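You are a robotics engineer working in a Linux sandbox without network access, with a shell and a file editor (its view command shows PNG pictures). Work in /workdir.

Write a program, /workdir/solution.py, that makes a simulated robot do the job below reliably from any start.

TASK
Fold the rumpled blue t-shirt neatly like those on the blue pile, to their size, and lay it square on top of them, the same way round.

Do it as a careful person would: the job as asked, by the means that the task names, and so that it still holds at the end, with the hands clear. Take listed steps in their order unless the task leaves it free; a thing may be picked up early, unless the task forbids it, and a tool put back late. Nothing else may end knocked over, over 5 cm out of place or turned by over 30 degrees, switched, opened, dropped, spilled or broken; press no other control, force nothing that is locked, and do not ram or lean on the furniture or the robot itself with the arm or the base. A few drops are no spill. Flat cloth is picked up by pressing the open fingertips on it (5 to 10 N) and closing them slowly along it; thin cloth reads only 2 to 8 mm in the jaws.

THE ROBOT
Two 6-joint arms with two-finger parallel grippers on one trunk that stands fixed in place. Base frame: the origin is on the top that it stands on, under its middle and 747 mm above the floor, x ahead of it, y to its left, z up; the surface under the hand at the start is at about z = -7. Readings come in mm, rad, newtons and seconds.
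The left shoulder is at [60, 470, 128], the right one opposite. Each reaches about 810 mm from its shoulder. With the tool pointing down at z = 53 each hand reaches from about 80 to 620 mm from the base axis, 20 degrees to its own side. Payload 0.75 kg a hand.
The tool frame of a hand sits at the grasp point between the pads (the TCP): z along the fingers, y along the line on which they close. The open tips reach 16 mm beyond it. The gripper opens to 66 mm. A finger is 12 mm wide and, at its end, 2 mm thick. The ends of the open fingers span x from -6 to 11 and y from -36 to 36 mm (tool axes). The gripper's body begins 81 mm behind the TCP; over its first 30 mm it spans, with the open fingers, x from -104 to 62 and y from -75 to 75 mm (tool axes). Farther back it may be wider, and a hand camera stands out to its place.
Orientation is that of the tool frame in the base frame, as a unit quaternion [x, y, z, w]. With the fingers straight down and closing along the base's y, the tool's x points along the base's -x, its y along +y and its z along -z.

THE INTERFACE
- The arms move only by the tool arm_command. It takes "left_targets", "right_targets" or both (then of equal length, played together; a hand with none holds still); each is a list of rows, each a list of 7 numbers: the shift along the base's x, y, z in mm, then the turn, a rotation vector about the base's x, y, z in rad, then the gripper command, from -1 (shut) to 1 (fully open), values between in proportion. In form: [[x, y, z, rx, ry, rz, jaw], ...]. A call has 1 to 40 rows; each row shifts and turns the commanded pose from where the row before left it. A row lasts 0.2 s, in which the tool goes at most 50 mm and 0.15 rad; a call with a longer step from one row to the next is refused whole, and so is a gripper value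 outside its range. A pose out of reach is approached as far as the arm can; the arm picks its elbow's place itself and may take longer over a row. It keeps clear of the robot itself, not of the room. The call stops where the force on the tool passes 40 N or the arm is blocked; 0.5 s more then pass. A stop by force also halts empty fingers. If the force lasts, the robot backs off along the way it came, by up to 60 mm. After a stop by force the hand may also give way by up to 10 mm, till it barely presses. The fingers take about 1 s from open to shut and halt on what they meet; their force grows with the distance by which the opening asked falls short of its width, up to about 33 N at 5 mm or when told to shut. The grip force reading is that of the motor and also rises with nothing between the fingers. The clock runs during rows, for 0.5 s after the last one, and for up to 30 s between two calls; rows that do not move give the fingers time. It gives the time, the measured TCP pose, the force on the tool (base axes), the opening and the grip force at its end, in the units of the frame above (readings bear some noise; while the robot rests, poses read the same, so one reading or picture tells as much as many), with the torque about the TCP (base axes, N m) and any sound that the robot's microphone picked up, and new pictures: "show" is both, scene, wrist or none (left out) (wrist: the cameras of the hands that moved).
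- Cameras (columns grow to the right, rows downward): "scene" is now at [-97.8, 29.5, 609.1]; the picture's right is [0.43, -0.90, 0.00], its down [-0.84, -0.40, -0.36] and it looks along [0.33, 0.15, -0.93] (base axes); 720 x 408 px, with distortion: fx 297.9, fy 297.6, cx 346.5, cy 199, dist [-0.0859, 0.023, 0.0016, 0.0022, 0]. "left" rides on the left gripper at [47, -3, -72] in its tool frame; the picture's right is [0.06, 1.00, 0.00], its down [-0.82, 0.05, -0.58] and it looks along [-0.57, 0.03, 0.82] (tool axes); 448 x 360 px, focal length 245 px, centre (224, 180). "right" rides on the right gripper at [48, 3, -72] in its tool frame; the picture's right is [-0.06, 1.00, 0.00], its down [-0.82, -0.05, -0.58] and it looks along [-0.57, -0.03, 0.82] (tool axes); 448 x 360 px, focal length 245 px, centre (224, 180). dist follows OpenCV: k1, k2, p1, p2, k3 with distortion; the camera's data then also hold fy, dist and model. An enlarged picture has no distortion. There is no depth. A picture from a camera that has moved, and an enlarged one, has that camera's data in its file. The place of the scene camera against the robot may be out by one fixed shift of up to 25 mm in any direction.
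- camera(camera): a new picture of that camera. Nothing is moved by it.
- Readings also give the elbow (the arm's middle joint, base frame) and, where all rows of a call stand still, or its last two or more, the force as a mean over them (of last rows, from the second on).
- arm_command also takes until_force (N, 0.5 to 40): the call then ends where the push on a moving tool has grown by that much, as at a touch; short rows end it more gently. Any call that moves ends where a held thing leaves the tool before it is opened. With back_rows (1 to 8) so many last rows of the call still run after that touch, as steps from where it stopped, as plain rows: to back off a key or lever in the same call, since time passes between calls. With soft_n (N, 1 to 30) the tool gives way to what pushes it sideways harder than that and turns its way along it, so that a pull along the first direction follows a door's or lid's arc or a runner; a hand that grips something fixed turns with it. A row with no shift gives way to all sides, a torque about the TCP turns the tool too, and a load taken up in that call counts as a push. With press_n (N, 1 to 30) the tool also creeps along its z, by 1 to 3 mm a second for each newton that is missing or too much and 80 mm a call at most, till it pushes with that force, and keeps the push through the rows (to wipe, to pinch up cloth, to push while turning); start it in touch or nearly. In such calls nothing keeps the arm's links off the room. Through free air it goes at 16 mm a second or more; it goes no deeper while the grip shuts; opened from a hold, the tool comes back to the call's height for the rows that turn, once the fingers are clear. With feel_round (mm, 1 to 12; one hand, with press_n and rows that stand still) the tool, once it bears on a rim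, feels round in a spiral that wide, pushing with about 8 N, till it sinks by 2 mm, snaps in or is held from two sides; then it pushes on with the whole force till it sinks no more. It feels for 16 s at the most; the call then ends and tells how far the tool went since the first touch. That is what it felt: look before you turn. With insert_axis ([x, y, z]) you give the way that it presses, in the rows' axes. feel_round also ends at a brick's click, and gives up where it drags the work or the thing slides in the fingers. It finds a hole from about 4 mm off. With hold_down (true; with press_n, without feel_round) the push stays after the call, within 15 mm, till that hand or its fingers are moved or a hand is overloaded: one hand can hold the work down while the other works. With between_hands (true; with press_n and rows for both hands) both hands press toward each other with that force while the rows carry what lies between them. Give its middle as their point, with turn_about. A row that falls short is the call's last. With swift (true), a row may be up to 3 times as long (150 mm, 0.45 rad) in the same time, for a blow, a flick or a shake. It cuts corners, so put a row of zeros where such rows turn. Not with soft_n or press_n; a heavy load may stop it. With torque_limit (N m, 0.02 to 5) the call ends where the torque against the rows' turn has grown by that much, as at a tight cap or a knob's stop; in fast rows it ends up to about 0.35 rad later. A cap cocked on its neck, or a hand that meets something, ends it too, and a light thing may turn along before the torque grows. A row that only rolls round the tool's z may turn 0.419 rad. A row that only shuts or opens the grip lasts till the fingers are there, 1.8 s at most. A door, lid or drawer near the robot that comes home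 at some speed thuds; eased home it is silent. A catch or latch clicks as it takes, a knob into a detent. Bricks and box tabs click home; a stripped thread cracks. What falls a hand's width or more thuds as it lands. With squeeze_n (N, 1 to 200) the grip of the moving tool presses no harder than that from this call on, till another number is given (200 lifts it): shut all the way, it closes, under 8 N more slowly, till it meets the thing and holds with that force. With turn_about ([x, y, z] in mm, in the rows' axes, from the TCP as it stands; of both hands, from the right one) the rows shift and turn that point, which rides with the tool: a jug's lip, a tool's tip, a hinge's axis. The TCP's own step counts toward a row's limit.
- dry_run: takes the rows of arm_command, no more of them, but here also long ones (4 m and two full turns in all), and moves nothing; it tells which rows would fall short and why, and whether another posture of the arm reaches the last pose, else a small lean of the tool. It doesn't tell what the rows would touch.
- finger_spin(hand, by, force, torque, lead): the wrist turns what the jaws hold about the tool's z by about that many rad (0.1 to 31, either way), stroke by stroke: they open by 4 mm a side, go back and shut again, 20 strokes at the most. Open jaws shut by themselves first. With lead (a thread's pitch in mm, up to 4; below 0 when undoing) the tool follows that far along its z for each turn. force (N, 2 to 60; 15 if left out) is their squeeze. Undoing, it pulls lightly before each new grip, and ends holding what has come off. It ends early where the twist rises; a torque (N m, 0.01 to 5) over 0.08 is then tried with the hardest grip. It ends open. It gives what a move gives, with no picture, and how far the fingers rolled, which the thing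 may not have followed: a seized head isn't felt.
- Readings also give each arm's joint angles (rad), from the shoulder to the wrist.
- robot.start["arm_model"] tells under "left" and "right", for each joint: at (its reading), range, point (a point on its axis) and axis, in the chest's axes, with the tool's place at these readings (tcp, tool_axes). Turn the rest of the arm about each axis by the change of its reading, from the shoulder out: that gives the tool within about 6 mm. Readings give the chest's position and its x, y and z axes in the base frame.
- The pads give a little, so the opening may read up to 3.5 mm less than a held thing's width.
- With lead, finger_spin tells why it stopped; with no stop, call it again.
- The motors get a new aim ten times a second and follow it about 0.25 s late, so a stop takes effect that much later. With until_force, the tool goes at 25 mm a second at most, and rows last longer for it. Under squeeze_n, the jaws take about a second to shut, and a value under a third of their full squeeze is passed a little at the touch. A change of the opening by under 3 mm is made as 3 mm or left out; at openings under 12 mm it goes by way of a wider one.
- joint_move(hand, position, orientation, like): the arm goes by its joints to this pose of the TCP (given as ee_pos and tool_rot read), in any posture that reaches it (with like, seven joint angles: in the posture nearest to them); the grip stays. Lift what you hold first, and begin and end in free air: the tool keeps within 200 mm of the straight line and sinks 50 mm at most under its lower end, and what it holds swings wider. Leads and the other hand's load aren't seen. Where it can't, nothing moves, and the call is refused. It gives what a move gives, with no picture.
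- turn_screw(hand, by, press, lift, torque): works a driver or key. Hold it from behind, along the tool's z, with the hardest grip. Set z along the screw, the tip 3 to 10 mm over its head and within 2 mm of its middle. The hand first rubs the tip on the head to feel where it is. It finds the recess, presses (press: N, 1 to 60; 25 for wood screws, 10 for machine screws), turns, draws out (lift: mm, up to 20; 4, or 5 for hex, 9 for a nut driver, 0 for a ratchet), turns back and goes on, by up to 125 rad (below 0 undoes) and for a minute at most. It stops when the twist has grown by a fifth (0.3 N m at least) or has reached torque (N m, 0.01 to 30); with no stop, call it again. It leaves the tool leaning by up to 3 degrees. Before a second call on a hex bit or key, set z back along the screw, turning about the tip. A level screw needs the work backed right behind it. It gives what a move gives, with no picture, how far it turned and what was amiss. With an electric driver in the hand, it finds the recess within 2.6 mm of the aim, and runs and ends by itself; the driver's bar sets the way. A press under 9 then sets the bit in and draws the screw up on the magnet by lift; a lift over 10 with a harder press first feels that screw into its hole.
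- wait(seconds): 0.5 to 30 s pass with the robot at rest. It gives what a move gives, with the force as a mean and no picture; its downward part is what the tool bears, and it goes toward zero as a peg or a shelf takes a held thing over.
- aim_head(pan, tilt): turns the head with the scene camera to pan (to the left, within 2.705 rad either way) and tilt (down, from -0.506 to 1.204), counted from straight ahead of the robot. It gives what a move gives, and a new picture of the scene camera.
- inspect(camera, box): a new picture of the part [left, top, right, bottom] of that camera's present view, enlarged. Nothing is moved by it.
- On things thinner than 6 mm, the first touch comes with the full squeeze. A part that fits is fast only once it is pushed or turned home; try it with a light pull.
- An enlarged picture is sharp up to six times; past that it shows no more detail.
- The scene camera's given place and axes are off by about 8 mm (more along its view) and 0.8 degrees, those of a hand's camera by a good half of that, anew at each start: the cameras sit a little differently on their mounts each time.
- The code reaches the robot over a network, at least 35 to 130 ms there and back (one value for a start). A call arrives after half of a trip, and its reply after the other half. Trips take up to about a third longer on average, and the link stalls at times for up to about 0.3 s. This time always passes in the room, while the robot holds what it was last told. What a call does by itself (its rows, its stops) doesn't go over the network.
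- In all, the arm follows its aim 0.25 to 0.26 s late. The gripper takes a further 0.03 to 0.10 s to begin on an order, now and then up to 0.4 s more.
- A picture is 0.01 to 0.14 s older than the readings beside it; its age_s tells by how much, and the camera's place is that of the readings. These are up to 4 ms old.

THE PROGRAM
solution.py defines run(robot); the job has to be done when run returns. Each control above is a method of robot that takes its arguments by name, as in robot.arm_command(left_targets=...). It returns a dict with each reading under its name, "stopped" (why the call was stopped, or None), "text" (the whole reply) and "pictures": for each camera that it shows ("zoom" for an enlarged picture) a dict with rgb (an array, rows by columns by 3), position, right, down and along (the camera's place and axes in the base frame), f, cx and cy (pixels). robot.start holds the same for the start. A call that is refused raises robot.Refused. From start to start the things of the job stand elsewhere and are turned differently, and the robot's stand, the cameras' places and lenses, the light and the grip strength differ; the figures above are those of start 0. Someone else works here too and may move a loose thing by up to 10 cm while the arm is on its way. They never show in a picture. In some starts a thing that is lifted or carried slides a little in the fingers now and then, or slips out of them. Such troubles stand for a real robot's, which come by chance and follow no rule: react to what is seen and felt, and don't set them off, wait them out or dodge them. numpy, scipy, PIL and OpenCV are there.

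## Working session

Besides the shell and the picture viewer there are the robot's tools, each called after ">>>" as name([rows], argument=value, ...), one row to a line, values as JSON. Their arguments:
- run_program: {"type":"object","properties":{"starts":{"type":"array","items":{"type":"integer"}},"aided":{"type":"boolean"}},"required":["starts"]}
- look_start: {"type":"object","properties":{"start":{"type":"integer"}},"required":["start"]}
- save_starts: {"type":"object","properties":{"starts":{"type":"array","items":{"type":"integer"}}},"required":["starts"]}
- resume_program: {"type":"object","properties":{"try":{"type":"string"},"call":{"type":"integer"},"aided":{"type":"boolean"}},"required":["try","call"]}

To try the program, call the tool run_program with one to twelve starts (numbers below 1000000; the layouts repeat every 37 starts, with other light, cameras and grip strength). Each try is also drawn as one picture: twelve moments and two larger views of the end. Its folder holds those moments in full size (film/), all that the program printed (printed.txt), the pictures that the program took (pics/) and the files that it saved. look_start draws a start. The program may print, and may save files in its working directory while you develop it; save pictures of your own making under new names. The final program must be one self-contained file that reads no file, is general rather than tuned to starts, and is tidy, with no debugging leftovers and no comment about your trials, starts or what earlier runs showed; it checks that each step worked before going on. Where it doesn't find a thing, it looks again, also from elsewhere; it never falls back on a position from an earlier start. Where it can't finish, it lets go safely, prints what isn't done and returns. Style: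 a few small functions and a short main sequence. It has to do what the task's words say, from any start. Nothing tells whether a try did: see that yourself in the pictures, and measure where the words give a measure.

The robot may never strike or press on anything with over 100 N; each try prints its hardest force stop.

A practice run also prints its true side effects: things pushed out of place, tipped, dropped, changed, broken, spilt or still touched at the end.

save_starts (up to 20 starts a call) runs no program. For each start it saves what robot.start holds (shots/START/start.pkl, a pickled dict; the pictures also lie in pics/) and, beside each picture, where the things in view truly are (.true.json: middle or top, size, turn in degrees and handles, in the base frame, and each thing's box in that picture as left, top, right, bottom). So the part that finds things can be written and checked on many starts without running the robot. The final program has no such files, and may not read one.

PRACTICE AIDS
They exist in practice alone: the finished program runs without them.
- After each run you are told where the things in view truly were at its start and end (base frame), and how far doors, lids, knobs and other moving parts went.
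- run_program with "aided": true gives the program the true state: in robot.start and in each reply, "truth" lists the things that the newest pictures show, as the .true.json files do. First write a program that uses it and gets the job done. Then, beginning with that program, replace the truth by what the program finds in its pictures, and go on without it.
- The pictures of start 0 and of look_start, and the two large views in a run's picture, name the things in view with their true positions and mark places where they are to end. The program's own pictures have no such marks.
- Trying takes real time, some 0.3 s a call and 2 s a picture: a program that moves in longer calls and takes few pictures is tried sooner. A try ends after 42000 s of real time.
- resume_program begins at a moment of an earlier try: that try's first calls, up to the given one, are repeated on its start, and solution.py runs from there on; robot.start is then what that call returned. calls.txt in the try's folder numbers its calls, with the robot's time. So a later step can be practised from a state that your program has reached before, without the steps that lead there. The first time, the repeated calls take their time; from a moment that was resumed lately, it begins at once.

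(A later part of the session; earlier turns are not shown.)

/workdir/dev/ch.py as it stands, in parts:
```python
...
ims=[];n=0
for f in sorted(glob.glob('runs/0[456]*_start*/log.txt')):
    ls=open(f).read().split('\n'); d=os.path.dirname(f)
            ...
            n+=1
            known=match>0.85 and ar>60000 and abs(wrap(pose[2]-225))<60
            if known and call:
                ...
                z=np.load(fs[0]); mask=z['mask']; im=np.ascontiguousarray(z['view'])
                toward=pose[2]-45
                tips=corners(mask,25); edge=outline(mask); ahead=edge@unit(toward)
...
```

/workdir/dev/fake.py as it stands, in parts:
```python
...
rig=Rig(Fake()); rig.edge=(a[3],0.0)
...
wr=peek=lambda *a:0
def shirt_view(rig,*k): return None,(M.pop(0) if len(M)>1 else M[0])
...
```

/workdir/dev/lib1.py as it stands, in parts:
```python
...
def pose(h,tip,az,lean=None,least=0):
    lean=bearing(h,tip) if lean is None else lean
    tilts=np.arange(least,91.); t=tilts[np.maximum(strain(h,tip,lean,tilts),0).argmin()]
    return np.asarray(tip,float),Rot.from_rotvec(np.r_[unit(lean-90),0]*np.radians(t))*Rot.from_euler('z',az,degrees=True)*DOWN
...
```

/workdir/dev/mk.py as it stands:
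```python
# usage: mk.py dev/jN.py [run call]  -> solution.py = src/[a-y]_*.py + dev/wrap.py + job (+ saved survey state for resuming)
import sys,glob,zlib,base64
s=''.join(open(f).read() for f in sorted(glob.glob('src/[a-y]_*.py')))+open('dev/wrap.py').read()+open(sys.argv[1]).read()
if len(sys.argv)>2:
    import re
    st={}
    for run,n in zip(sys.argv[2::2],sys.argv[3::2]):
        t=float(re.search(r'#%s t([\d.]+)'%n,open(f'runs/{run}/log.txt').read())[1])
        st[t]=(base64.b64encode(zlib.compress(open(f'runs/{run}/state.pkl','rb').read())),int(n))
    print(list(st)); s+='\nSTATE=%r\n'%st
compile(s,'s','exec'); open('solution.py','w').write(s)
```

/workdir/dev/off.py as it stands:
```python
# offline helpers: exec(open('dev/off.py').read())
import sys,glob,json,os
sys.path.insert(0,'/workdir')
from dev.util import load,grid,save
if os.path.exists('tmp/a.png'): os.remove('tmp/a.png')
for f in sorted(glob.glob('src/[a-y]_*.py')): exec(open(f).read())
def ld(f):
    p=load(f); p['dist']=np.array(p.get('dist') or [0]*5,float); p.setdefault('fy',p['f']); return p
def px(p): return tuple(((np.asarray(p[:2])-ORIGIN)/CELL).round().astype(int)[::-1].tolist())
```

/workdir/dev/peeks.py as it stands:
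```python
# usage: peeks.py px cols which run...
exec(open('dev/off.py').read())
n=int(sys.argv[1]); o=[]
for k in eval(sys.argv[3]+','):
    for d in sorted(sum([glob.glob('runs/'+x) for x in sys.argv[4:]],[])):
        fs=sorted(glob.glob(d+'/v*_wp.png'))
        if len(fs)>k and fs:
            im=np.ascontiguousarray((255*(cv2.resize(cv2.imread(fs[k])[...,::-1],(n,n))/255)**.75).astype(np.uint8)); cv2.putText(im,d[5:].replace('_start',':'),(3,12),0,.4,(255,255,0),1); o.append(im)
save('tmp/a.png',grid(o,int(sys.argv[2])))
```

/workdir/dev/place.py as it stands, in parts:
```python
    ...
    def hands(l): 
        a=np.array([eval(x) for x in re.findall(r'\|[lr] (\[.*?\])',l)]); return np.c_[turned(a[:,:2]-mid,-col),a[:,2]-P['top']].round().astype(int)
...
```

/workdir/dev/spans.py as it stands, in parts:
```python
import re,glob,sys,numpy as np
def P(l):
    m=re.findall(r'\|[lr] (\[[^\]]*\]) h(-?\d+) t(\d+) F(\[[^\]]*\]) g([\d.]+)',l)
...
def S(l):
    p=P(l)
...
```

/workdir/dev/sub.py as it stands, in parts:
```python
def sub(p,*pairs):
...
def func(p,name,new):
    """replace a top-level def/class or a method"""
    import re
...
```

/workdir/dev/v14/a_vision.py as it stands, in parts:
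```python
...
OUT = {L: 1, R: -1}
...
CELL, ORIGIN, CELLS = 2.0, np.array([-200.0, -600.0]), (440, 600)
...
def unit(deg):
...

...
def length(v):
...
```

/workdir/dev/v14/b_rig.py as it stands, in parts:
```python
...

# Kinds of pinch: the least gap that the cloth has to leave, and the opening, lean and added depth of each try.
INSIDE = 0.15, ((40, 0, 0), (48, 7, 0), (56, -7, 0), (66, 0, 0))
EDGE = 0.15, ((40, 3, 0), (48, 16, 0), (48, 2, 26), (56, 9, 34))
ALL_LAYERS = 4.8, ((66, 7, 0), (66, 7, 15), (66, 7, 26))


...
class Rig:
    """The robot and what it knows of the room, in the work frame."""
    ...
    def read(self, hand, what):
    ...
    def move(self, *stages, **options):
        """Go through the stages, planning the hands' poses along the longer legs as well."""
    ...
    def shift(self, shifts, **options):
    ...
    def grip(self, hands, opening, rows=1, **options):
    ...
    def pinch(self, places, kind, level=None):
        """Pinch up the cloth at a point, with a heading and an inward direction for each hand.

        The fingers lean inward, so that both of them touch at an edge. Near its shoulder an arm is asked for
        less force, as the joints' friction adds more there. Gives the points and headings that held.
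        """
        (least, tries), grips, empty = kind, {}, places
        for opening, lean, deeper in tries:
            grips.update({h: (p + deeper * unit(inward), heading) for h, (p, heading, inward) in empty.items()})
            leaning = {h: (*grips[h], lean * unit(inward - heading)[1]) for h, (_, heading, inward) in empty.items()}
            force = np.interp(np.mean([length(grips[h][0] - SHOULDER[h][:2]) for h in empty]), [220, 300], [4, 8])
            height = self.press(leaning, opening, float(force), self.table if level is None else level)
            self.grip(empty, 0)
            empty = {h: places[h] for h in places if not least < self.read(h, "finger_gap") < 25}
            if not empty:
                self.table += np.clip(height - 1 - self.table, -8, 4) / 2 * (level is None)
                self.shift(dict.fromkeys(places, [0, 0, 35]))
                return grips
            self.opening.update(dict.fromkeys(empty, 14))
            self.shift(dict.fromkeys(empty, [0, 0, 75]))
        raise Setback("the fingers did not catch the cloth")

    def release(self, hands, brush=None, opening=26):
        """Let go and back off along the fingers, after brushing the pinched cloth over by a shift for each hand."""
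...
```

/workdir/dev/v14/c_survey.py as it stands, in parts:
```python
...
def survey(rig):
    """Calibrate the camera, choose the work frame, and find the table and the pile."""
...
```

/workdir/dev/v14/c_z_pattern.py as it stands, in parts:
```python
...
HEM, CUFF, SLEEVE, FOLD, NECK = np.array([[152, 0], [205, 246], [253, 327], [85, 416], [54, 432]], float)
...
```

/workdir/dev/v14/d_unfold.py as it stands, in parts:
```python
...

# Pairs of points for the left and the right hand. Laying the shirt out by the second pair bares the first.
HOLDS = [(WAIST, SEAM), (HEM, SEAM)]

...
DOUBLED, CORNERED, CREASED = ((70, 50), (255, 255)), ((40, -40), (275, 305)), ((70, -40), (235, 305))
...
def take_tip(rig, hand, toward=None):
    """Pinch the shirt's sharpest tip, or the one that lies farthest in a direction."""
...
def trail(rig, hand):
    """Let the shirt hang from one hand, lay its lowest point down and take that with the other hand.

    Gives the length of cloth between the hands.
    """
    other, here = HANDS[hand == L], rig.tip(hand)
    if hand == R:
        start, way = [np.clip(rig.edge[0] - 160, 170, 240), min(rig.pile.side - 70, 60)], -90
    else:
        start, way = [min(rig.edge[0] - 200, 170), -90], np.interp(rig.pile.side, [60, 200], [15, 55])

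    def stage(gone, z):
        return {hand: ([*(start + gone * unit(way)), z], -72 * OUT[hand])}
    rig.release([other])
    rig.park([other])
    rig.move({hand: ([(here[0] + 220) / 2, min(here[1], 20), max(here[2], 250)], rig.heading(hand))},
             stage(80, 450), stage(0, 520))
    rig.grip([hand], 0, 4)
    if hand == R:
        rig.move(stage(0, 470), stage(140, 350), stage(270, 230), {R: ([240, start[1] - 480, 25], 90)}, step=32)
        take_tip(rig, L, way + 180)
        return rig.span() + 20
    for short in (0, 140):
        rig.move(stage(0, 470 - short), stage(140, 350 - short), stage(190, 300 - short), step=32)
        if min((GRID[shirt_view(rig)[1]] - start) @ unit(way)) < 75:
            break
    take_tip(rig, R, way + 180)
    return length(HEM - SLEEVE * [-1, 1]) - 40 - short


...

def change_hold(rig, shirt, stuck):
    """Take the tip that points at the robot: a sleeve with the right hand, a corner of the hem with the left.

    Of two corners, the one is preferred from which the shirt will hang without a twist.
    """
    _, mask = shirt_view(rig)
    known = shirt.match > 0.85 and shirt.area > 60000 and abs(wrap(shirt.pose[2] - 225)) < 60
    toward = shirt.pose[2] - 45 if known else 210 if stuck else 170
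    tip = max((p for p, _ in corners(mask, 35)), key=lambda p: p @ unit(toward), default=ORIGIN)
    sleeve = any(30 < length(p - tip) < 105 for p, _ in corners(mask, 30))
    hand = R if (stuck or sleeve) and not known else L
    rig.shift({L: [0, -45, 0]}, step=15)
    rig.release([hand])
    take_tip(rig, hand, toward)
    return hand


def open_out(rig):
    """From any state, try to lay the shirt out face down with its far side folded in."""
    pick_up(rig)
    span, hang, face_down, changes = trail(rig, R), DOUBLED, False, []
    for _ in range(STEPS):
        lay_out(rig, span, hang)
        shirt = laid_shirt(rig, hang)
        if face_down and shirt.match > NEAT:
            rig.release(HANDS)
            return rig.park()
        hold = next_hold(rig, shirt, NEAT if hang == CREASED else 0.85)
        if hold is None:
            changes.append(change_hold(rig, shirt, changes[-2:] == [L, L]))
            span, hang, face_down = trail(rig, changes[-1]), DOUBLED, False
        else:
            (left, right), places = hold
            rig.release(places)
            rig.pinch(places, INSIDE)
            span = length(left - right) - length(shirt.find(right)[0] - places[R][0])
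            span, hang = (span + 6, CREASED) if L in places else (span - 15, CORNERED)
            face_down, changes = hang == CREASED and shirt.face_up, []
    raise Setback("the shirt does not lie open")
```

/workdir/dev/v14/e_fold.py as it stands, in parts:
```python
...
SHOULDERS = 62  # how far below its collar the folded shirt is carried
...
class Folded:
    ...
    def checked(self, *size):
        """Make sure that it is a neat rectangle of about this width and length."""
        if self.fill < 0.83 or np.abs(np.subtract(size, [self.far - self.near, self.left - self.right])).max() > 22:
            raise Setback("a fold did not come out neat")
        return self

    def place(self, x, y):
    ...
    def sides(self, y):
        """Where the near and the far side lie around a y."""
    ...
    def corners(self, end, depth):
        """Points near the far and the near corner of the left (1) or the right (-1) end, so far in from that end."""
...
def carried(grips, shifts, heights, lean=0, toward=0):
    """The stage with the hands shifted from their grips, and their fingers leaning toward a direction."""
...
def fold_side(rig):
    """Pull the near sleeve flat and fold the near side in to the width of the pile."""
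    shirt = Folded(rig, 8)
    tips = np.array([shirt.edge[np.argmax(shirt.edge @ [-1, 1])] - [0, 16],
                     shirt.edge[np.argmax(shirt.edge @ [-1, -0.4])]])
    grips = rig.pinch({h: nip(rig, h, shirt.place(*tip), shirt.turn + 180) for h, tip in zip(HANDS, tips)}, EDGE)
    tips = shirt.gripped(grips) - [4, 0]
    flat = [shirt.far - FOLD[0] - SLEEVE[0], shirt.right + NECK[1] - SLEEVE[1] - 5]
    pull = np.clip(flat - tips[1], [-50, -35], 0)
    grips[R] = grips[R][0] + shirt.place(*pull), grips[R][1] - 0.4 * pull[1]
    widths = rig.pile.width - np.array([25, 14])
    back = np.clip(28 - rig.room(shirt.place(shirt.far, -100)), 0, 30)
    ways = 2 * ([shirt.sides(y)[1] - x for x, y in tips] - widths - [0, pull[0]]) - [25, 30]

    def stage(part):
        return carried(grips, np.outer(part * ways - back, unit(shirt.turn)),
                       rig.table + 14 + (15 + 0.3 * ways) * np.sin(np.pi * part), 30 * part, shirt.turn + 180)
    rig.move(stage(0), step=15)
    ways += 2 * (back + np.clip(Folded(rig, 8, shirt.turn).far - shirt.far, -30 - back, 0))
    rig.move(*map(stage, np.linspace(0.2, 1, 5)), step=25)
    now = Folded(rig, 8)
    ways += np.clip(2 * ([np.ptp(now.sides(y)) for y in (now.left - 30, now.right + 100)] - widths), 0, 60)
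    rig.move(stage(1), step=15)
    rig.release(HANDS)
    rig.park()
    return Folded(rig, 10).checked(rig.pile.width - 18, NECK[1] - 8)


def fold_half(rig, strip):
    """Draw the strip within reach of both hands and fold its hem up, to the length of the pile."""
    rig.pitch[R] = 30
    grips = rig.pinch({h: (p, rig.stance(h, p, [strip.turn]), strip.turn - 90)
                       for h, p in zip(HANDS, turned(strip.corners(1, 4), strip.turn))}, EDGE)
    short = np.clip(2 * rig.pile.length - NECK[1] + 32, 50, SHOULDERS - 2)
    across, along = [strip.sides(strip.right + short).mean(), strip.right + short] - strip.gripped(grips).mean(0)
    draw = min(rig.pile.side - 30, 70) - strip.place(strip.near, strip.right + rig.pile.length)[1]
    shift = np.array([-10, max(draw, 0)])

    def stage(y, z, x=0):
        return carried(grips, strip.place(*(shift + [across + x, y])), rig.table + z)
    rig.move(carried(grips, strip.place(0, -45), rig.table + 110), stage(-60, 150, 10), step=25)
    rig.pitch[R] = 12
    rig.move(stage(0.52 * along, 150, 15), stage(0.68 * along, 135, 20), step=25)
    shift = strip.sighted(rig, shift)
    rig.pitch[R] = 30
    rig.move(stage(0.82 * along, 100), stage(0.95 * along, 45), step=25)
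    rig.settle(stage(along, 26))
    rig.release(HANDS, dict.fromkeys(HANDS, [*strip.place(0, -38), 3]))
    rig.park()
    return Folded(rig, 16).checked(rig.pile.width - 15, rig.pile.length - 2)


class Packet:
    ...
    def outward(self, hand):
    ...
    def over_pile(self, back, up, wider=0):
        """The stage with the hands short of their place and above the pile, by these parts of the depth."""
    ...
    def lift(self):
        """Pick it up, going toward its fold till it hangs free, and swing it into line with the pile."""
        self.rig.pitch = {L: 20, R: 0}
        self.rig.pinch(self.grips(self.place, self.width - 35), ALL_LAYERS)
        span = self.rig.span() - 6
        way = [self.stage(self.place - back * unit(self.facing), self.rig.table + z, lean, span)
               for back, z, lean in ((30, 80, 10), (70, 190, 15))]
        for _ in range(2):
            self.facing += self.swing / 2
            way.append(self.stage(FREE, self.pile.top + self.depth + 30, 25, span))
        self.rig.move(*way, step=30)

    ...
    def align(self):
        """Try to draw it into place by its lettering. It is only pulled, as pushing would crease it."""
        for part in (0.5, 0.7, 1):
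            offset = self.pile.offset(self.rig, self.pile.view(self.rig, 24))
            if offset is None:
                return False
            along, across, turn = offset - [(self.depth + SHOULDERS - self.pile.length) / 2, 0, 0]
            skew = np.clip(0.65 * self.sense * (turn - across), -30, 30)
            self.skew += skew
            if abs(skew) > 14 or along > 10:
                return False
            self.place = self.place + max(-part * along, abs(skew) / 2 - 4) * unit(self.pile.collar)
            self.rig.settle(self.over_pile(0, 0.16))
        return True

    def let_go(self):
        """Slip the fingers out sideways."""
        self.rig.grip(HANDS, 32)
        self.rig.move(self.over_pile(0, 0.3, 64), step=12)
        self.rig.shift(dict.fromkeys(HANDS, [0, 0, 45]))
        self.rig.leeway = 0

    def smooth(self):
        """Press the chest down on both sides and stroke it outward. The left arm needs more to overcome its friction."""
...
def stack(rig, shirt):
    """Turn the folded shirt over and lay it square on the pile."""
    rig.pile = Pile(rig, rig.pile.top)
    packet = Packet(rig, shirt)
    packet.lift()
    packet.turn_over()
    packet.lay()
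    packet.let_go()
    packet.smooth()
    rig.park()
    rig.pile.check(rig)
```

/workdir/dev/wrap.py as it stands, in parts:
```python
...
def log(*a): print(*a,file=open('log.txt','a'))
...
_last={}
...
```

```bash
cd /workdir && cat > tmp/ed.py <<'EOF'
exec(open('dev/sub.py').read())
sub('src/b_rig.py',
'''# Kinds of pinch: the least gap that the cloth has to leave, and the opening, lean and added depth of each try.
INSIDE = 0.15, ((40, 0, 0), (48, 7, 0), (56, -7, 0), (66, 0, 0))
EDGE = 0.15, ((40, 3, 0), (48, 16, 0), (48, 2, 26), (56, 9, 34))
ALL_LAYERS = 4.8, ((66, 7, 0), (66, 7, 15), (66, 7, 26))
''','''# Kinds of pinch: the least gap that the cloth has to leave, how far the hand sweeps inward as it closes,
# and the opening, lean and added depth of each try.
INSIDE = 0.15, 0, ((40, 0, 0), (48, 7, 0), (56, -7, 0), (66, 0, 0))
EDGE = 0.15, 0, ((40, 3, 0), (48, 16, 0), (48, 2, 26), (56, 9, 34))
ALL_LAYERS = 4.8, 18, ((48, 9, 0), (56, 8, 8), (66, 7, 16))
''',
'(least, tries), grips, empty = kind, {}, places','(least, sweep, tries), grips, empty = kind, {}, places',
'''            self.grip(empty, 0)
''','''            self.opening.update(dict.fromkeys(empty, 0))
            if sweep:
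                self.shift({h: [*(sweep * unit(inward)), 0] for h, (*_, inward) in empty.items()}, step=7)
            self.grip(empty, 0)
''')
sub('src/e_fold.py',
'widths = rig.pile.width - np.array([25, 14])','widths = rig.pile.width + np.array([2, -15])',
'checked(rig.pile.width - 18, NECK[1] - 8)','checked(rig.pile.width - 2, NECK[1] - 8)',
'if self.fill < 0.83 or','if self.fill < 0.81 or',
'''fold its hem up, to the length of the pile."""''','''fold its hem up, to the length of the pile.

    The hem is wider than the chest and is laid slack, so that it will leave the chest taut when both are carried.
    """''',
'''    shift = np.array([-10, max(draw, 0)])
''','''    shift = np.array([-10, max(draw, 0)])
    slack = max(np.ptp(strip.sides(strip.left - 30)) - np.ptp(strip.sides(strip.right + SHOULDERS)), 0)
    grips = {h: (p - strip.place(OUT[h] * slack / 2, 0), heading) for h, (p, heading) in grips.items()}
''',
'checked(rig.pile.width - 15, rig.pile.length - 2)','checked(rig.pile.width - 6, rig.pile.length - 2)',
'self.grips(self.place, self.width - 35)','self.grips(self.place, self.width)',
'''            self.skew += skew
''','''            self.skew = np.clip(self.skew + skew, -20, 35)
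''',
'''        self.rig.move(self.over_pile(0, 0.3, 64), step=12)
''','''        self.rig.move({h: (self.rig.tip(h) + [*(32 * unit(self.outward(h))), 22], *pose)
                       for h, (_, *pose) in self.over_pile(0, 0).items()}, step=12)
''',
'    packet.smooth()\n','')
func('src/d_unfold.py','change_hold','''
def change_hold(rig, shirt, changes):
    """Take the tip that points at the robot: a sleeve with the right hand, a corner of the hem with the left.

    Of two corners, the one is preferred from which the shirt will hang without a twist. The other hand then
    takes the lowest point, unless it has that already. Gives the length of cloth between the hands.
    """
    _, mask = shirt_view(rig)
    stuck, turn = changes[-2:] == [L, L], shirt.pose[2] % 360
    if shirt.match > 0.85 and shirt.area > 45000 and 193 < turn < 222 and changes[-1:] != [R]:
        changes.append(R)
        rig.release([R])
        take_tip(rig, R, turn + 20)
        return DIAGONAL
    known = shirt.match > 0.85 and shirt.area > 60000 and 165 < turn < 285
    toward = turn - 45 if known else 210 if stuck else 170
    tip = max((p for p, _ in corners(mask, 35)), key=lambda p: p @ unit(toward), default=ORIGIN)
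    sleeve = any(30 < length(p - tip) < 105 for p, _ in corners(mask, 30))
    changes.append(R if (stuck or sleeve) and not known else L)
    rig.shift({L: [0, -45, 0]}, step=15)
    rig.release(changes[-1:])
    take_tip(rig, changes[-1], toward)
    return trail(rig, changes[-1])
''')
sub('src/d_unfold.py',
'''            changes.append(change_hold(rig, shirt, changes[-2:] == [L, L]))
            span, hang, face_down = trail(rig, changes[-1]), DOUBLED, False
''','''            span, hang, face_down = change_hold(rig, shirt, changes), DOUBLED, False
''',
'return length(HEM - SLEEVE * [-1, 1]) - 40 - short','return DIAGONAL - short',
'''
# Pairs of points''','''DIAGONAL = length(HEM - SLEEVE * [-1, 1]) - 40  # between grips at a corner of the hem and the opposite sleeve

# Pairs of points''')
EOF
python3 tmp/ed.py && cat > dev/j4.py <<'EOF'
STEPS=7
_pin=Rig.pinch; _prs=Rig.press
def _pin2(s,pl,kind,*a):
    _last['side']=kind is ALL_LAYERS; r=_pin(s,pl,kind,*a)
    if _last['side']: wr(s)
    return r
def _prs2(s,*a):
    r=_prs(s,*a)
    if _last.get('side'): wr(s)
    return r
Rig.pinch=_pin2; Rig.press=_prs2
def job(rig):
    for k in range(4):
        try:
            if rig.pile is None: survey(rig)
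            open_out(rig)
            log('== fold_side'); s=fold_side(rig)
            log('== fold_half'); p=fold_half(rig,s)
            log('== stack'); stack(rig,p)
            return log('DONE')
        except Setback as e:
            log('SETBACK',e)
            if rig.now['time']>120: return
EOF
python3 dev/fake.py 170 247 183 412 | sed -n '/fold_half/,/^lay/p' | cut -c1-150
sed -i 's/known=match>0.85 and ar>60000 and abs(wrap(pose\[2\]-225))<60/known=match>0.85 and ar>45000 and 193<pose[2]<222/; s/toward=pose\[2\]-45/toward=pose[2]+20/; s/runs\/0\[456\]/runs\/0[3456]/' dev/ch.py; python3 dev/ch.py
```

```text
fold_half
   l [315, 382, 207] h-34 r-5 p0 c0 | r [279, -338, 207] h34 r-5 p30 c0
   l [330, 283, 174] h-23 r-5 p-0 c0 | r [258, -197, 174] h23 r-5 p30 c0
   l [344, 184, 141] h-11 r-5 p0 c0 | r [238, -56, 141] h11 r-5 p30 c0
   l [359, 86, 108] h-0 r-3 p-0 c0 | r [217, 86, 108] h-0 r-3 p48 c8
   l [359, 86, 43] h-0 r-3 p-0 c0 | r [217, 86, 43] h-0 r-3 p30 c0
   l [359, 86, 8] h-0 r-3 p-0 c0 | r [217, 86, 8] h-0 r-3 p30 c0
   l [359, 41, 110] h-0 r0 p-0 c0 | r [217, 41, 110] h-0 r0 p30 c0
   l [358, 195, 150] h-0 r0 p-0 c0 | r [216, 195, 150] h-0 r40 p30 c120
   l [363, 70, 150] h-0 r0 p-0 c0 | r [221, 70, 150] h-0 r5 p21 c4
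   l [368, 13, 135] h-0 r-5 p3 c2 | r [226, 13, 135] h-0 r0 p21 c2
   l [348, -37, 100] h0 r-5 p12 c5 | r [206, -37, 100] h-0 r0 p30 c0
   l [348, -83, 45] h-0 r-10 p15 c13 | r [206, -83, 45] h-0 r0 p33 c0
   l [348, -101, 26] h-0 r-15 p12 c20 | r [206, -101, 26] h-0 r0 p30 c0
   l [339, -128, 122] h-0 r-25 p24 c61 | r [184, -139, 118] h-0 r0 p30 c0
   l [339, -128, 150] h-0 r-30 p18 c76 | r [184, -139, 150] h0 r5 p18 c10
   l [329, 24, 172] h-11 r0 p6 c1 | r [213, -224, 172] h11 r0 p-0 c0
   l [319, 176, 195] h-23 r0 p-0 c0 | r [242, -310, 195] h23 r0 p-0 c0
   l [310, 328, 218] h-34 r0 p-0 c0 | r [271, -395, 218] h34 r0 p-0 c0
   l [300, 480, 240] h-45 r0 p-0 c0 | r [300, -480, 240] h45 r0 p-0 c0
stack
   l [316, 338, 208] h-56 r-10 p21 c0 | r [274, -382, 208] h12 r10 p-0 c0
   l [333, 196, 175] h-68 r-10 p21 c0 | r [247, -284, 175] h-21 r10 p-0 c0
   l [350, 54, 142] h-79 r-10 p21 c0 | r [221, -186, 142] h-54 r10 p-0 c0
   l [366, -88, 110] h-90 r-9 p33 c4 | r [194, -88, 110] h-87 r9 p-0 c0
   l [366, -88, 45] h-90 r-9 p27 c1 | r [194, -88, 45] h-87 r9 p-0 c0
   l [366, -88, 10] h-90 r-9 p24 c0 | r [194, -88, 10] h-87 r9 p-0 c0
   l [345, -58, 82] h-90 r-10 p21 c0 | r [215, -58, 82] h-89 r10 p-0 c0
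   l [345, -18, 192] h-90 r-15 p27 c1 | r [215, -18, 192] h-87 r15 p0 c0
   l [285, 67, 246] h-44 r-25 p21 c0 | r [195, -27, 246] h-44 r25 p-0 c0
   l [237, 85, 246] h3 r-25 p21 c0 | r [243, -45, 246] h3 r25 p0 c0
   l [237, 85, 246] h3 r-50 p21 c0 | r [243, -45, 246] h3 r50 p-0 c0
   l [237, 85, 246] h-42 r-35 p51 c0 | r [243, -45, 246] h48 r35 p36 c0
   l [237, 85, 246] h-87 r0 p69 c0 | r [243, -45, 246] h93 r0 p51 c0
   l [237, 85, 246] h-132 r35 p54 c0 | r [243, -45, 246] h138 r-35 p36 c0
   l [237, 85, 246] h-177 r50 p21 c0 | r [243, -45, 246] h-177 r-50 p-0 c0
   l [236, 97, 246] h-177 r50 p21 c0 | r [244, -57, 246] h-177 r-50 p-0 c0
   l [268, 214, 244] h-177 r45 p21 c0 | r [276, 60, 253] h-177 r-45 p-0 c0
   l [300, 331, 242] h-177 r25 p21 c30 | r [308, 177, 259] h-177 r-60 p-9 c19
   l [300, 331, 198] h-177 r25 p-0 c40 | r [308, 177, 211] h-177 r-50 p-15 c8
   l [255, 329, 185] h-177 r30 p-6 c34 | r [258, 175, 197] h-177 r-45 p-6 c1
   l [217, 327, 159] h-177 r30 p-3 c30 | r [217, 172, 169] h-177 r-45 p-0 c0
   l [182, 325, 121] h-177 r30 p-0 c27 | r [179, 170, 127] h-177 r-45 p-0 c0
   l [149, 323, 79] h-177 r20 p21 c47 | r [143, 168, 81] h-177 r-45 p-0 c0
   l [148, 323, 82] h-177 r20 p21 c47 | r [136, 168, 85] h-177 r-45 p-0 c0
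   l [146, 323, 81] h-177 r20 p21 c47 | r [128, 168, 85] h-177 r-45 p-0 c0
   l [142, 323, 81] h-177 r20 p21 c47 | r [117, 167, 86] h-177 r-45 p-0 c0
   l [141, 355, 103] h-177 r20 p18 c62 | r [119, 135, 108] h-177 r-45 p3 c0
   l [141, 355, 150] h-177 r0 p21 c0 | r [119, 135, 153] h-177 r-20 p-21 c41
   l [180, 386, 172] h-144 r-0 p21 c0 | r [164, -19, 175] h148 r0 p-0 c0
   l [220, 417, 195] h-111 r0 p21 c0 | r [209, -172, 196] h114 r0 p-0 c0
   l [260, 449, 218] h-78 r0 p21 c0 | r [255, -326, 218] h80 r0 p-0 c0
   l [300, 480, 240] h-45 r0 p21 c0 | r [300, -480, 240] h45 r0 p-0 c0
lay
runs/047_start46 32 0.94 [315. 130. 207.] 54196.0
runs/048_start42 62 0.97 [283. 133. 213.] 62816.0
runs/060_start111 34 0.97 [310. 115. 204.] 63572.0
runs/060_start116 59 0.94 [293. 134. 212.] 61168.0
runs/060_start116 85 0.95 [299. 145. 210.] 59688.0
runs/060_start126 35 0.95 [319. 129. 205.] 59220.0
runs/061_start126 35 0.95 [332. 125. 202.] 58308.0
runs/061_start126 63 0.93 [352. 119. 200.] 54736.0
runs/061_start126 91 0.89 [317. 118. 207.] 49632.0
runs/061_start94 94 0.9 [264. 145. 210.] 55448.0
126 10
```

View /workdir/tmp/a.png

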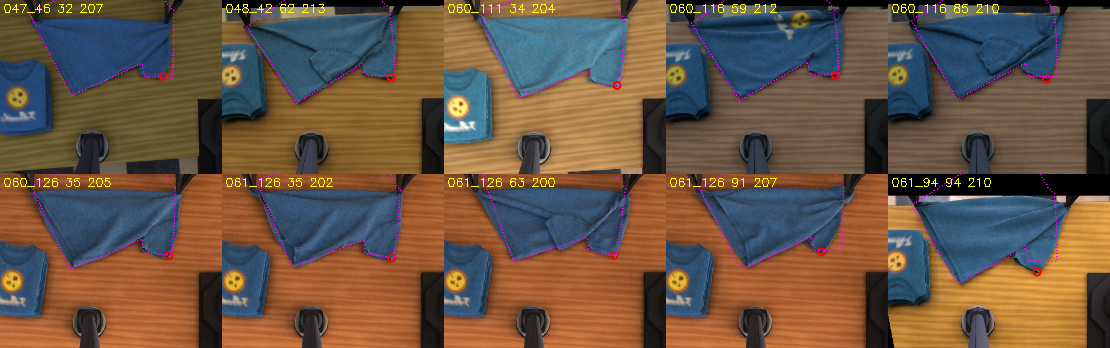

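```bash
cd /workdir && python3 dev/mk.py dev/j4.py && grep -n "sweep\|DIAGONAL" solution.py | cut -c1-110 && python3 -c "
import solution; print(solution.STEPS, solution.Rig.pinch)"
```

```text
215:# Kinds of pinch: the least gap that the cloth has to leave, how far the hand sweeps inward as it closes,
464:        (least, sweep, tries), grips, empty = kind, {}, places
471:            if sweep:
472:                self.shift({h: [*(sweep * unit(inward)), 0] for h, (*_, inward) in empty.items()}, step=7)
650:DIAGONAL = length(HEM - SLEEVE * [-1, 1]) - 40  # between grips at a corner of the hem and the opposite sl
715:    return DIAGONAL - short
818:        return DIAGONAL
7 <function _pin2 at 0x7f003c5616c0>
```

>>> run_program(starts=[86,87,111,113,119,126], aided=true)

```text
start 86: the simulator could not run this start; take another

start 87: the simulator could not run this start; take another

start 111: the simulator could not run this start; take another

start 113: the simulator could not run this start; take another

start 119: the simulator could not run this start; take another

start 126: the simulator could not run this start; take another
```

```bash
cd /workdir; ls -d runs/06* | tail -8; ls -la runs/062* 2>/dev/null | head -20; df -h /workdir /tmp | cat; du -sh runs; ls -la . | head -20; free -g | head -2
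```

```text
runs/061_start87
runs/061_start94
runs/062_start111
runs/062_start113
runs/062_start119
runs/062_start126
runs/062_start86
runs/062_start87
runs/062_start111:
total 1156
drwxr-xr-x   4 agent agent   4096 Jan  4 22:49 .
drwxr-xr-x 243 agent agent  12288 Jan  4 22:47 ..
drwxr-xr-x   2 agent agent   4096 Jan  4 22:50 .link
-rw-r--r--   1 agent agent   3729 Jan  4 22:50 log.txt
-rw-r--r--   1 agent agent 306443 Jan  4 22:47 m012.npz
-rw-r--r--   1 agent agent 318522 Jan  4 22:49 m026.npz
drwxr-xr-x   2 agent agent   4096 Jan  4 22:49 pics
-rw-r--r--   1 agent agent      0 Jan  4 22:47 printed.txt
-rw-r--r--   1 agent agent  62321 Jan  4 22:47 solution.py
-rw-r--r--   1 agent agent  76600 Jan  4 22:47 state.pkl
-rw-r--r--   1 agent agent 187743 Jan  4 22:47 v012_top.png
-rw-r--r--   1 agent agent 193661 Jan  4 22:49 v026_top.png

runs/062_start113:
total 948
drwxr-xr-x   4 agent agent   4096 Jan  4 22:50 .
drwxr-xr-x 243 agent agent  12288 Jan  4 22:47 ..
drwxr-xr-x   2 agent agent   4096 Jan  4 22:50 .link
Filesystem      Size  Used Avail Use% Mounted on
/dev/vda        252G  4.7G   77G   6% /
/dev/vda        252G  4.7G   77G   6% /
3.1G	runs
total 120
drwxr-xr-x   9 agent agent  4096 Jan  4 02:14 .
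drwxr-xr-x  22 root  root   4096 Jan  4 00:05 ..
drwxr-xr-x   9 agent agent  4096 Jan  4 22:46 dev
drwxr-xr-x   2 agent agent  4096 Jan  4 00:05 pics
drwxr-xr-x 243 agent agent 12288 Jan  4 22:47 runs
drwxr-xr-x  39 agent agent  4096 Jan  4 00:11 shots
-rw-r--r--   1 agent agent 62321 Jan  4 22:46 solution.py
drwxr-xr-x   2 agent agent  4096 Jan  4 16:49 src
drwxr-xr-x   3 agent agent  4096 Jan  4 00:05 start0
drwxr-xr-x   3 agent agent  4096 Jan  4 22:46 tmp
               total        used        free      shared  buff/cache   available
Mem:               3           0           3           0           0           3
```

```bash
cd /workdir && for d in runs/062_*; do echo $d $(stat -c %y $d/log.txt | cut -c12-19) $(tail -1 $d/log.txt | cut -c1-110); done; ps aux | head -20 | cut -c1-150
```

```text
runs/062_start111 22:50:53 press.touch.grip #30 t55.2 r230 |l [235,-20,-4] h154 t4 F[1,-1,12] g39.5 T[[221,-18,9],[166,-58,-4],[295,-35
runs/062_start113 22:50:47 pinch.press.move #24 t46.0 r225 |l [257,-15,47] h166 t4 F[1,-3,4] g39.9 T[[227,-149,16],[255,-10,1],[234,-26
runs/062_start119 22:50:41 open_out.trail.move #22 t46.2 r219 |r [240,-498,31] h90 t1 F[2,0,5] g4.6 T[[200,-237,13],[260,-119,-3],[219,
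runs/062_start126 22:50:49 press.touch.grip #30 t57.1 r228 |l [281,15,-10] h161 t3 F[4,-6,13] g40.3 T[[279,11,-2],[212,-24,1],[227,-306
runs/062_start86 22:50:48 pinch.press.settle #26 t48.9 r226 |l [204,-65,5] h177 t3 F[2,-4,4] g40.0 T[[170,-204,14],[209,-66,-6],[184,-
runs/062_start87 22:50:31 take_tip.pinch.shift #30 t52.8 r209 |l [240,14,3] h164 t2 F[0,2,-6] g2.2 T[[199,-142,16],[238,23,8],[225,-14
USER       PID %CPU %MEM    VSZ   RSS TTY      STAT START   TIME COMMAND
root         1  0.2  0.3  68640 15480 ?        S<Ll 00:06   3:57 /process_api --firecracker-init --addr 0.0.0.0:2024 --max-ws-buffer-size 32768 --bloc
root         2  0.0  0.0      0     0 ?        S    00:06   0:00 [kthreadd]
root         3  0.0  0.0      0     0 ?        S    00:06   0:00 [pool_workqueue_release]
root         4  0.0  0.0      0     0 ?        I<   00:06   0:00 [kworker/R-rcu_gp]
root         5  0.0  0.0      0     0 ?        I<   00:06   0:00 [kworker/R-sync_wq]
root         6  0.0  0.0      0     0 ?        I<   00:06   0:00 [kworker/R-kvfree_rcu_reclaim]
root         7  0.0  0.0      0     0 ?        I<   00:06   0:00 [kworker/R-slub_flushwq]
root         8  0.0  0.0      0     0 ?        I<   00:06   0:00 [kworker/R-netns]
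root        10  0.0  0.0      0     0 ?        I<   00:06   0:00 [kworker/0:0H-kblockd]
root        13  0.0  0.0      0     0 ?        I<   00:06   0:00 [kworker/R-mm_percpu_wq]
root        14  0.0  0.0      0     0 ?        S    00:06   0:00 [ksoftirqd/0]
root        15  0.0  0.0      0     0 ?        I    00:06   0:04 [rcu_preempt]
root        16  0.0  0.0      0     0 ?        S    00:06   0:00 [rcu_exp_par_gp_kthread_worker/0]
root        17  0.0  0.0      0     0 ?        S    00:06   0:00 [rcu_exp_gp_kthread_worker]
root        18  0.0  0.0      0     0 ?        S    00:06   0:00 [migration/0]
root        19  0.0  0.0      0     0 ?        I<   00:06   0:00 [kworker/R-vmap_drain]
root        20  0.0  0.0      0     0 ?        I<   00:06   0:00 [kworker/R-vmap_drain_helpers]
root        21  0.0  0.0      0     0 ?        S    00:06   0:00 [cpuhp/0]
root        22  0.0  0.0      0     0 ?        S    00:06   0:00 [cpuhp/1]
```

>>> run_program(starts=[123,124,148,150,156,163], aided=true)

```text
start 123: the program ran to its end; ended at 312 s after 164 calls; force stops 0; side effects: none; picture: runs/063_start123/film.png
truly, at the start (base frame, mm): rumpled blue t-shirt middle [153.0, -241.0, 18.0], its own corners (two of the hem, then the upper outer ends) [[135.0, -235.0, -6.0], [170.0, -292.0, -6.0], [192.0, -327.0, -2.0], [85.0, -169.0, -6.0]], the middle of its top edge [155.0, -356.0, -6.0], 24% lying open; folded blue t-shirt middle [155.0, 195.0, 45.0], turned 84.0 degrees; folded blue t-shirt middle [142.0, 198.0, 24.0], turned 85.0 degrees
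truly, at the end (base frame, mm): rumpled blue t-shirt middle [156.0, 184.0, 73.0], its own corners (two of the hem, then the upper outer ends) [[33.0, 155.0, 62.0], [116.0, 255.0, 60.0], [118.0, 152.0, 90.0], [156.0, 209.0, 64.0]], the middle of its top edge [66.0, 221.0, 65.0], 24% lying open; folded blue t-shirt middle [151.0, 189.0, 45.0], turned 81.0 degrees; folded blue t-shirt middle [143.0, 195.0, 24.0], turned 83.0 degrees; folded blue t-shirt middle [150.0, 193.0, 3.0], turned 82.0 degrees

start 124: the program ran to its end; ended at 274 s after 149 calls; force stops 0; side effects: none; picture: runs/063_start124/film.png
truly, at the start (base frame, mm): rumpled blue t-shirt middle [238.0, -104.0, 19.0], its own corners (two of the hem, then the upper outer ends) [[220.0, -98.0, -5.0], [255.0, -155.0, -5.0], [278.0, -190.0, -1.0], [171.0, -32.0, -5.0]], the middle of its top edge [240.0, -219.0, -5.0], 24% lying open; folded blue t-shirt middle [172.0, 247.0, 46.0], turned 93.0 degrees; folded blue t-shirt middle [159.0, 247.0, 24.0], turned 94.0 degrees; folded blue t-shirt middle [168.0, 244.0, 4.0], turned 91.0 degrees
truly, at the end (base frame, mm): rumpled blue t-shirt middle [180.0, 239.0, 73.0], its own corners (two of the hem, then the upper outer ends) [[82.0, 188.0, 62.0], [122.0, 271.0, 77.0], [140.0, 226.0, 76.0], [168.0, 286.0, 65.0]], the middle of its top edge [113.0, 234.0, 62.0], 23% lying open; folded blue t-shirt middle [171.0, 248.0, 46.0], turned 93.0 degrees; folded blue t-shirt middle [159.0, 247.0, 24.0], turned 94.0 degrees; folded blue t-shirt middle [168.0, 244.0, 4.0], turned 91.0 degrees

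start 148: the program ran to its end; ended at 317 s after 170 calls; force stops 0; side effects: shop shirt is still touched; picture: runs/063_start148/film.png
truly, at the start (base frame, mm): rumpled blue t-shirt middle [189.0, 171.0, 19.0], its own corners (two of the hem, then the upper outer ends) [[205.0, 160.0, -5.0], [186.0, 224.0, -5.0], [173.0, 264.0, -1.0], [236.0, 83.0, -6.0]], the middle of its top edge [217.0, 282.0, -5.0], 24% lying open; folded blue t-shirt middle [135.0, -229.0, 45.0], turned -93.0 degrees; folded blue t-shirt middle [148.0, -231.0, 24.0], turned -92.0 degrees; folded blue t-shirt middle [139.0, -227.0, 3.0], turned -94.0 degrees
truly, at the end (base frame, mm): rumpled blue t-shirt middle [113.0, -224.0, 73.0], its own corners (two of the hem, then the upper outer ends) [[172.0, -148.0, 57.0], [188.0, -284.0, 57.0], [120.0, -194.0, 80.0], [99.0, -267.0, 74.0]], the middle of its top edge [189.0, -243.0, 88.0], 22% lying open; folded blue t-shirt middle [135.0, -229.0, 45.0], turned -93.0 degrees; folded blue t-shirt middle [148.0, -231.0, 24.0], turned -92.0 degrees; folded blue t-shirt middle [139.0, -227.0, 3.0], turned -94.0 degrees

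start 150: the program ran to its end; ended at 291 s after 152 calls; force stops 0; side effects: none; picture: runs/063_start150/film.png
truly, at the start (base frame, mm): rumpled blue t-shirt middle [201.0, -207.0, 17.0], its own corners (two of the hem, then the upper outer ends) [[182.0, -202.0, -7.0], [222.0, -256.0, -7.0], [247.0, -289.0, -3.0], [128.0, -140.0, -8.0]], the middle of its top edge [212.0, -321.0, -7.0], 24% lying open; folded blue t-shirt middle [184.0, 232.0, 44.0], turned 87.0 degrees; folded blue t-shirt middle [171.0, 233.0, 22.0], turned 89.0 degrees; folded blue t-shirt middle [180.0, 230.0, 2.0], turned 86.0 degrees
truly, at the end (base frame, mm): rumpled blue t-shirt middle [194.0, 227.0, 69.0], its own corners (two of the hem, then the upper outer ends) [[81.0, 204.0, 63.0], [116.0, 266.0, 60.0], [168.0, 194.0, 74.0], [190.0, 275.0, 63.0]], the middle of its top edge [114.0, 230.0, 71.0], 25% lying open; folded blue t-shirt middle [183.0, 228.0, 44.0], turned 86.0 degrees; folded blue t-shirt middle [172.0, 232.0, 22.0], turned 87.0 degrees; folded blue t-shirt middle [180.0, 230.0, 2.0], turned 86.0 degrees

start 156: the program ran to its end; ended at 270 s after 130 calls; force stops 0; side effects: shop shirt is still touched; picture: runs/063_start156/film.png
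truly, at the start (base frame, mm): rumpled blue t-shirt middle [295.0, -241.0, 17.0], its own corners (two of the hem, then the upper outer ends) [[276.0, -239.0, -7.0], [324.0, -285.0, -7.0], [355.0, -314.0, -3.0], [212.0, -188.0, -8.0]], the middle of its top edge [326.0, -351.0, -7.0], 24% lying open; folded blue t-shirt middle [176.0, 163.0, 43.0], turned 96.0 degrees; folded blue t-shirt middle [163.0, 162.0, 22.0], turned 97.0 degrees; folded blue t-shirt middle [172.0, 160.0, 1.0], turned 95.0 degrees
truly, at the end (base frame, mm): rumpled blue t-shirt middle [291.0, -190.0, 0.0], its own corners (two of the hem, then the upper outer ends) [[359.0, 30.0, -4.0], [223.0, 7.0, -7.0], [146.0, -243.0, 13.0], [278.0, -311.0, 6.0]], the middle of its top edge [330.0, -377.0, -7.0], 63% lying open; folded blue t-shirt middle [172.0, 160.0, 1.0], turned 95.0 degrees; folded blue t-shirt middle [176.0, 163.0, 43.0], turned 96.0 degrees; folded blue t-shirt middle [163.0, 162.0, 22.0], turned 97.0 degrees

start 163: the program ran to its end; ended at 418 s after 221 calls; force stops 1, the hardest at 62 N; side effects: shop shirt is still touched; picture: runs/063_start163/film.png
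truly, at the start (base frame, mm): rumpled blue t-shirt middle [161.0, 225.0, 22.0], its own corners (two of the hem, then the upper outer ends) [[176.0, 214.0, -2.0], [160.0, 279.0, -2.0], [150.0, 320.0, 2.0], [203.0, 136.0, -3.0]], the middle of its top edge [194.0, 336.0, -2.0], 24% lying open; folded blue t-shirt middle [179.0, -178.0, 49.0], turned -83.0 degrees; folded blue t-shirt middle [192.0, -177.0, 27.0], turned -82.0 degrees; folded blue t-shirt middle [183.0, -175.0, 7.0], turned -85.0 degrees
truly, at the end (base frame, mm): rumpled blue t-shirt middle [169.0, -179.0, 79.0], its own corners (two of the hem, then the upper outer ends) [[245.0, -129.0, 107.0], [256.0, -219.0, 82.0], [163.0, -131.0, 67.0], [191.0, -207.0, 81.0]], the middle of its top edge [196.0, -186.0, 108.0], 23% lying open; folded blue t-shirt middle [179.0, -179.0, 49.0], turned -84.0 degrees; folded blue t-shirt middle [191.0, -179.0, 27.0], turned -83.0 degrees; folded blue t-shirt middle [183.0, -177.0, 7.0], turned -85.0 degrees
```

```bash
cd /workdir; python3 dev/brief.py '063_*' | cut -c1-330; python3 dev/spans.py '063_*'; for s in 123 124 148 150 163; do echo == $s; grep -E 'OFFSET' runs/063_start$s/log.txt | cut -c8-40 | paste -s; done; python3 dev/peeks.py 260 5 0,-1 '063_*'
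```

```text
063:123 E360 .95F PM43 open_out.lay_out.move [-3 -5 0 -3] .93T .94T .95 [185 417 0.82] [170 228 0.89] [ -2 -13 -8] emblem 0.75 out 0.0 c [-6,4] neck [89,-18] mid/top 18.0 55.0 #163 t312 SETBACK the shirt does not lie smooth on the pile;
063:124 E408 .96F .97T .97T .98 [178 424 0.94] [180 220 0.9] [-8 -8 0] emblem 0.43 out 0.0 c [-9,9] neck [59,11] mid/top 17.0 57.0 #148 t273 SETBACK the shirt does not lie smooth on the pile;
063:148 ME636 .93x .97F .94T .96 [178 421 0.92] [186 210 0.92] [ -3 -22 10] emblem 0.81 out 24.0 c [-22,-4] neck [55,11] mid/top 18.0 59.0 #169 t317 SETBACK the shirt does not come down square on the pile;
063:150 E396 .97F .96T .98T .97 [175 424 0.89] PM95 fold_half.move [-1 -4 0 -1] [172 221 0.91] [-8 -7 -8] emblem 0.58 out 0.0 c [-11,0] neck [69,3] mid/top 15.0 47.0 #151 t291 SETBACK the shirt does not lie smooth on the pile;
063:156 E420 .95F .92T .92x .89x .95F .86T .86x #130 t270 SETBACK the shirt does not lie open;
063:163 ME644 .99x .97x STOP#71 stopped in row 1 (left hand): .85x .97F .98T .97T .98 [183 423 0.91] [190 225 0.91] [11 -0 2] emblem 0.48 out 0.0 c [-10,-1] neck [16,10] mid/top 20.0 68.0 #220 t418 SETBACK the shirt does not come down square on the pile;
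063_start123 170 | press    (one hand)       | shut    (one hand)       | lift 99 T  1 t31,24 g5,7 | over 117 T 15 t53,47 g5,7 | land 127 T  3 t31,43 g6,7
063_start124 180 | press    (one hand)       | shut    (one hand)       | lift 103 T -2 t32,25 g5,6 | over 121 T 10 t52,47 g5,6 | land 132 T 11 t28,45 g6,6
063_start148 186 | press    (one hand)       | shut    (one hand)       | lift 102 T  2 t33,24 g7,4 | over 120 T 11 t51,47 g7,4 | land 132 T  1 t41,45 g7,4
063_start150 172 | press    (one hand)       | shut    (one hand)       | lift 101 T  0 t31,25 g6,6 | over 120 T 10 t52,47 g7,6 | land 129 T 11 t26,45 g7,5
063_start163 190 | press    (one hand)       | shut    (one hand)       | lift 129 T  2 t34,24 g5,4 | over 147 T 12 t51,46 g5,4 | land 157 T  1 t49,45 g3,4
== 123
[-29. -40.  16.] emblem 0.0 out 0	[-33. -21.   2.] emblem 0.0 out 0	[-35. -19.  -6.] emblem 0.55 out 	[-15. -18.  -2.] emblem 0.0 out 0	[ -5. -17.  -2.] emblem 0.0 out 0	[ -2. -13.  -8.] emblem 0.75 out 
== 124
[-30.  -3.  -6.] emblem 0.0 out 0	[-18.   0.  -6.] emblem 0.0 out 0	[-8. -2. -6.] emblem 0.41 out 0.0	[-8. -8.  0.] emblem 0.43 out 0.0
== 148
[ -1. -28.  22.] emblem 0.87 out 	[ -5. -22.  12.] emblem 0.84 out 	[ -3. -20.  10.] emblem 0.8 out 0	[ -3. -22.  10.] emblem 0.81 out 
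== 150
[-36. -15.   0.] emblem 0.0 out 0	[-18. -10.  -4.] emblem 0.0 out 0	[-8. -7. -8.] emblem 0.0 out 0.0	[-8. -7. -8.] emblem 0.58 out 0.0
== 163
[12.  6. 14.] emblem 0.38 out 0.0	[13. -0.  6.] emblem 0.55 out 0.0	[15.  0.  4.] emblem 0.5 out 0.0	[11. -0.  2.] emblem 0.48 out 0.0
```

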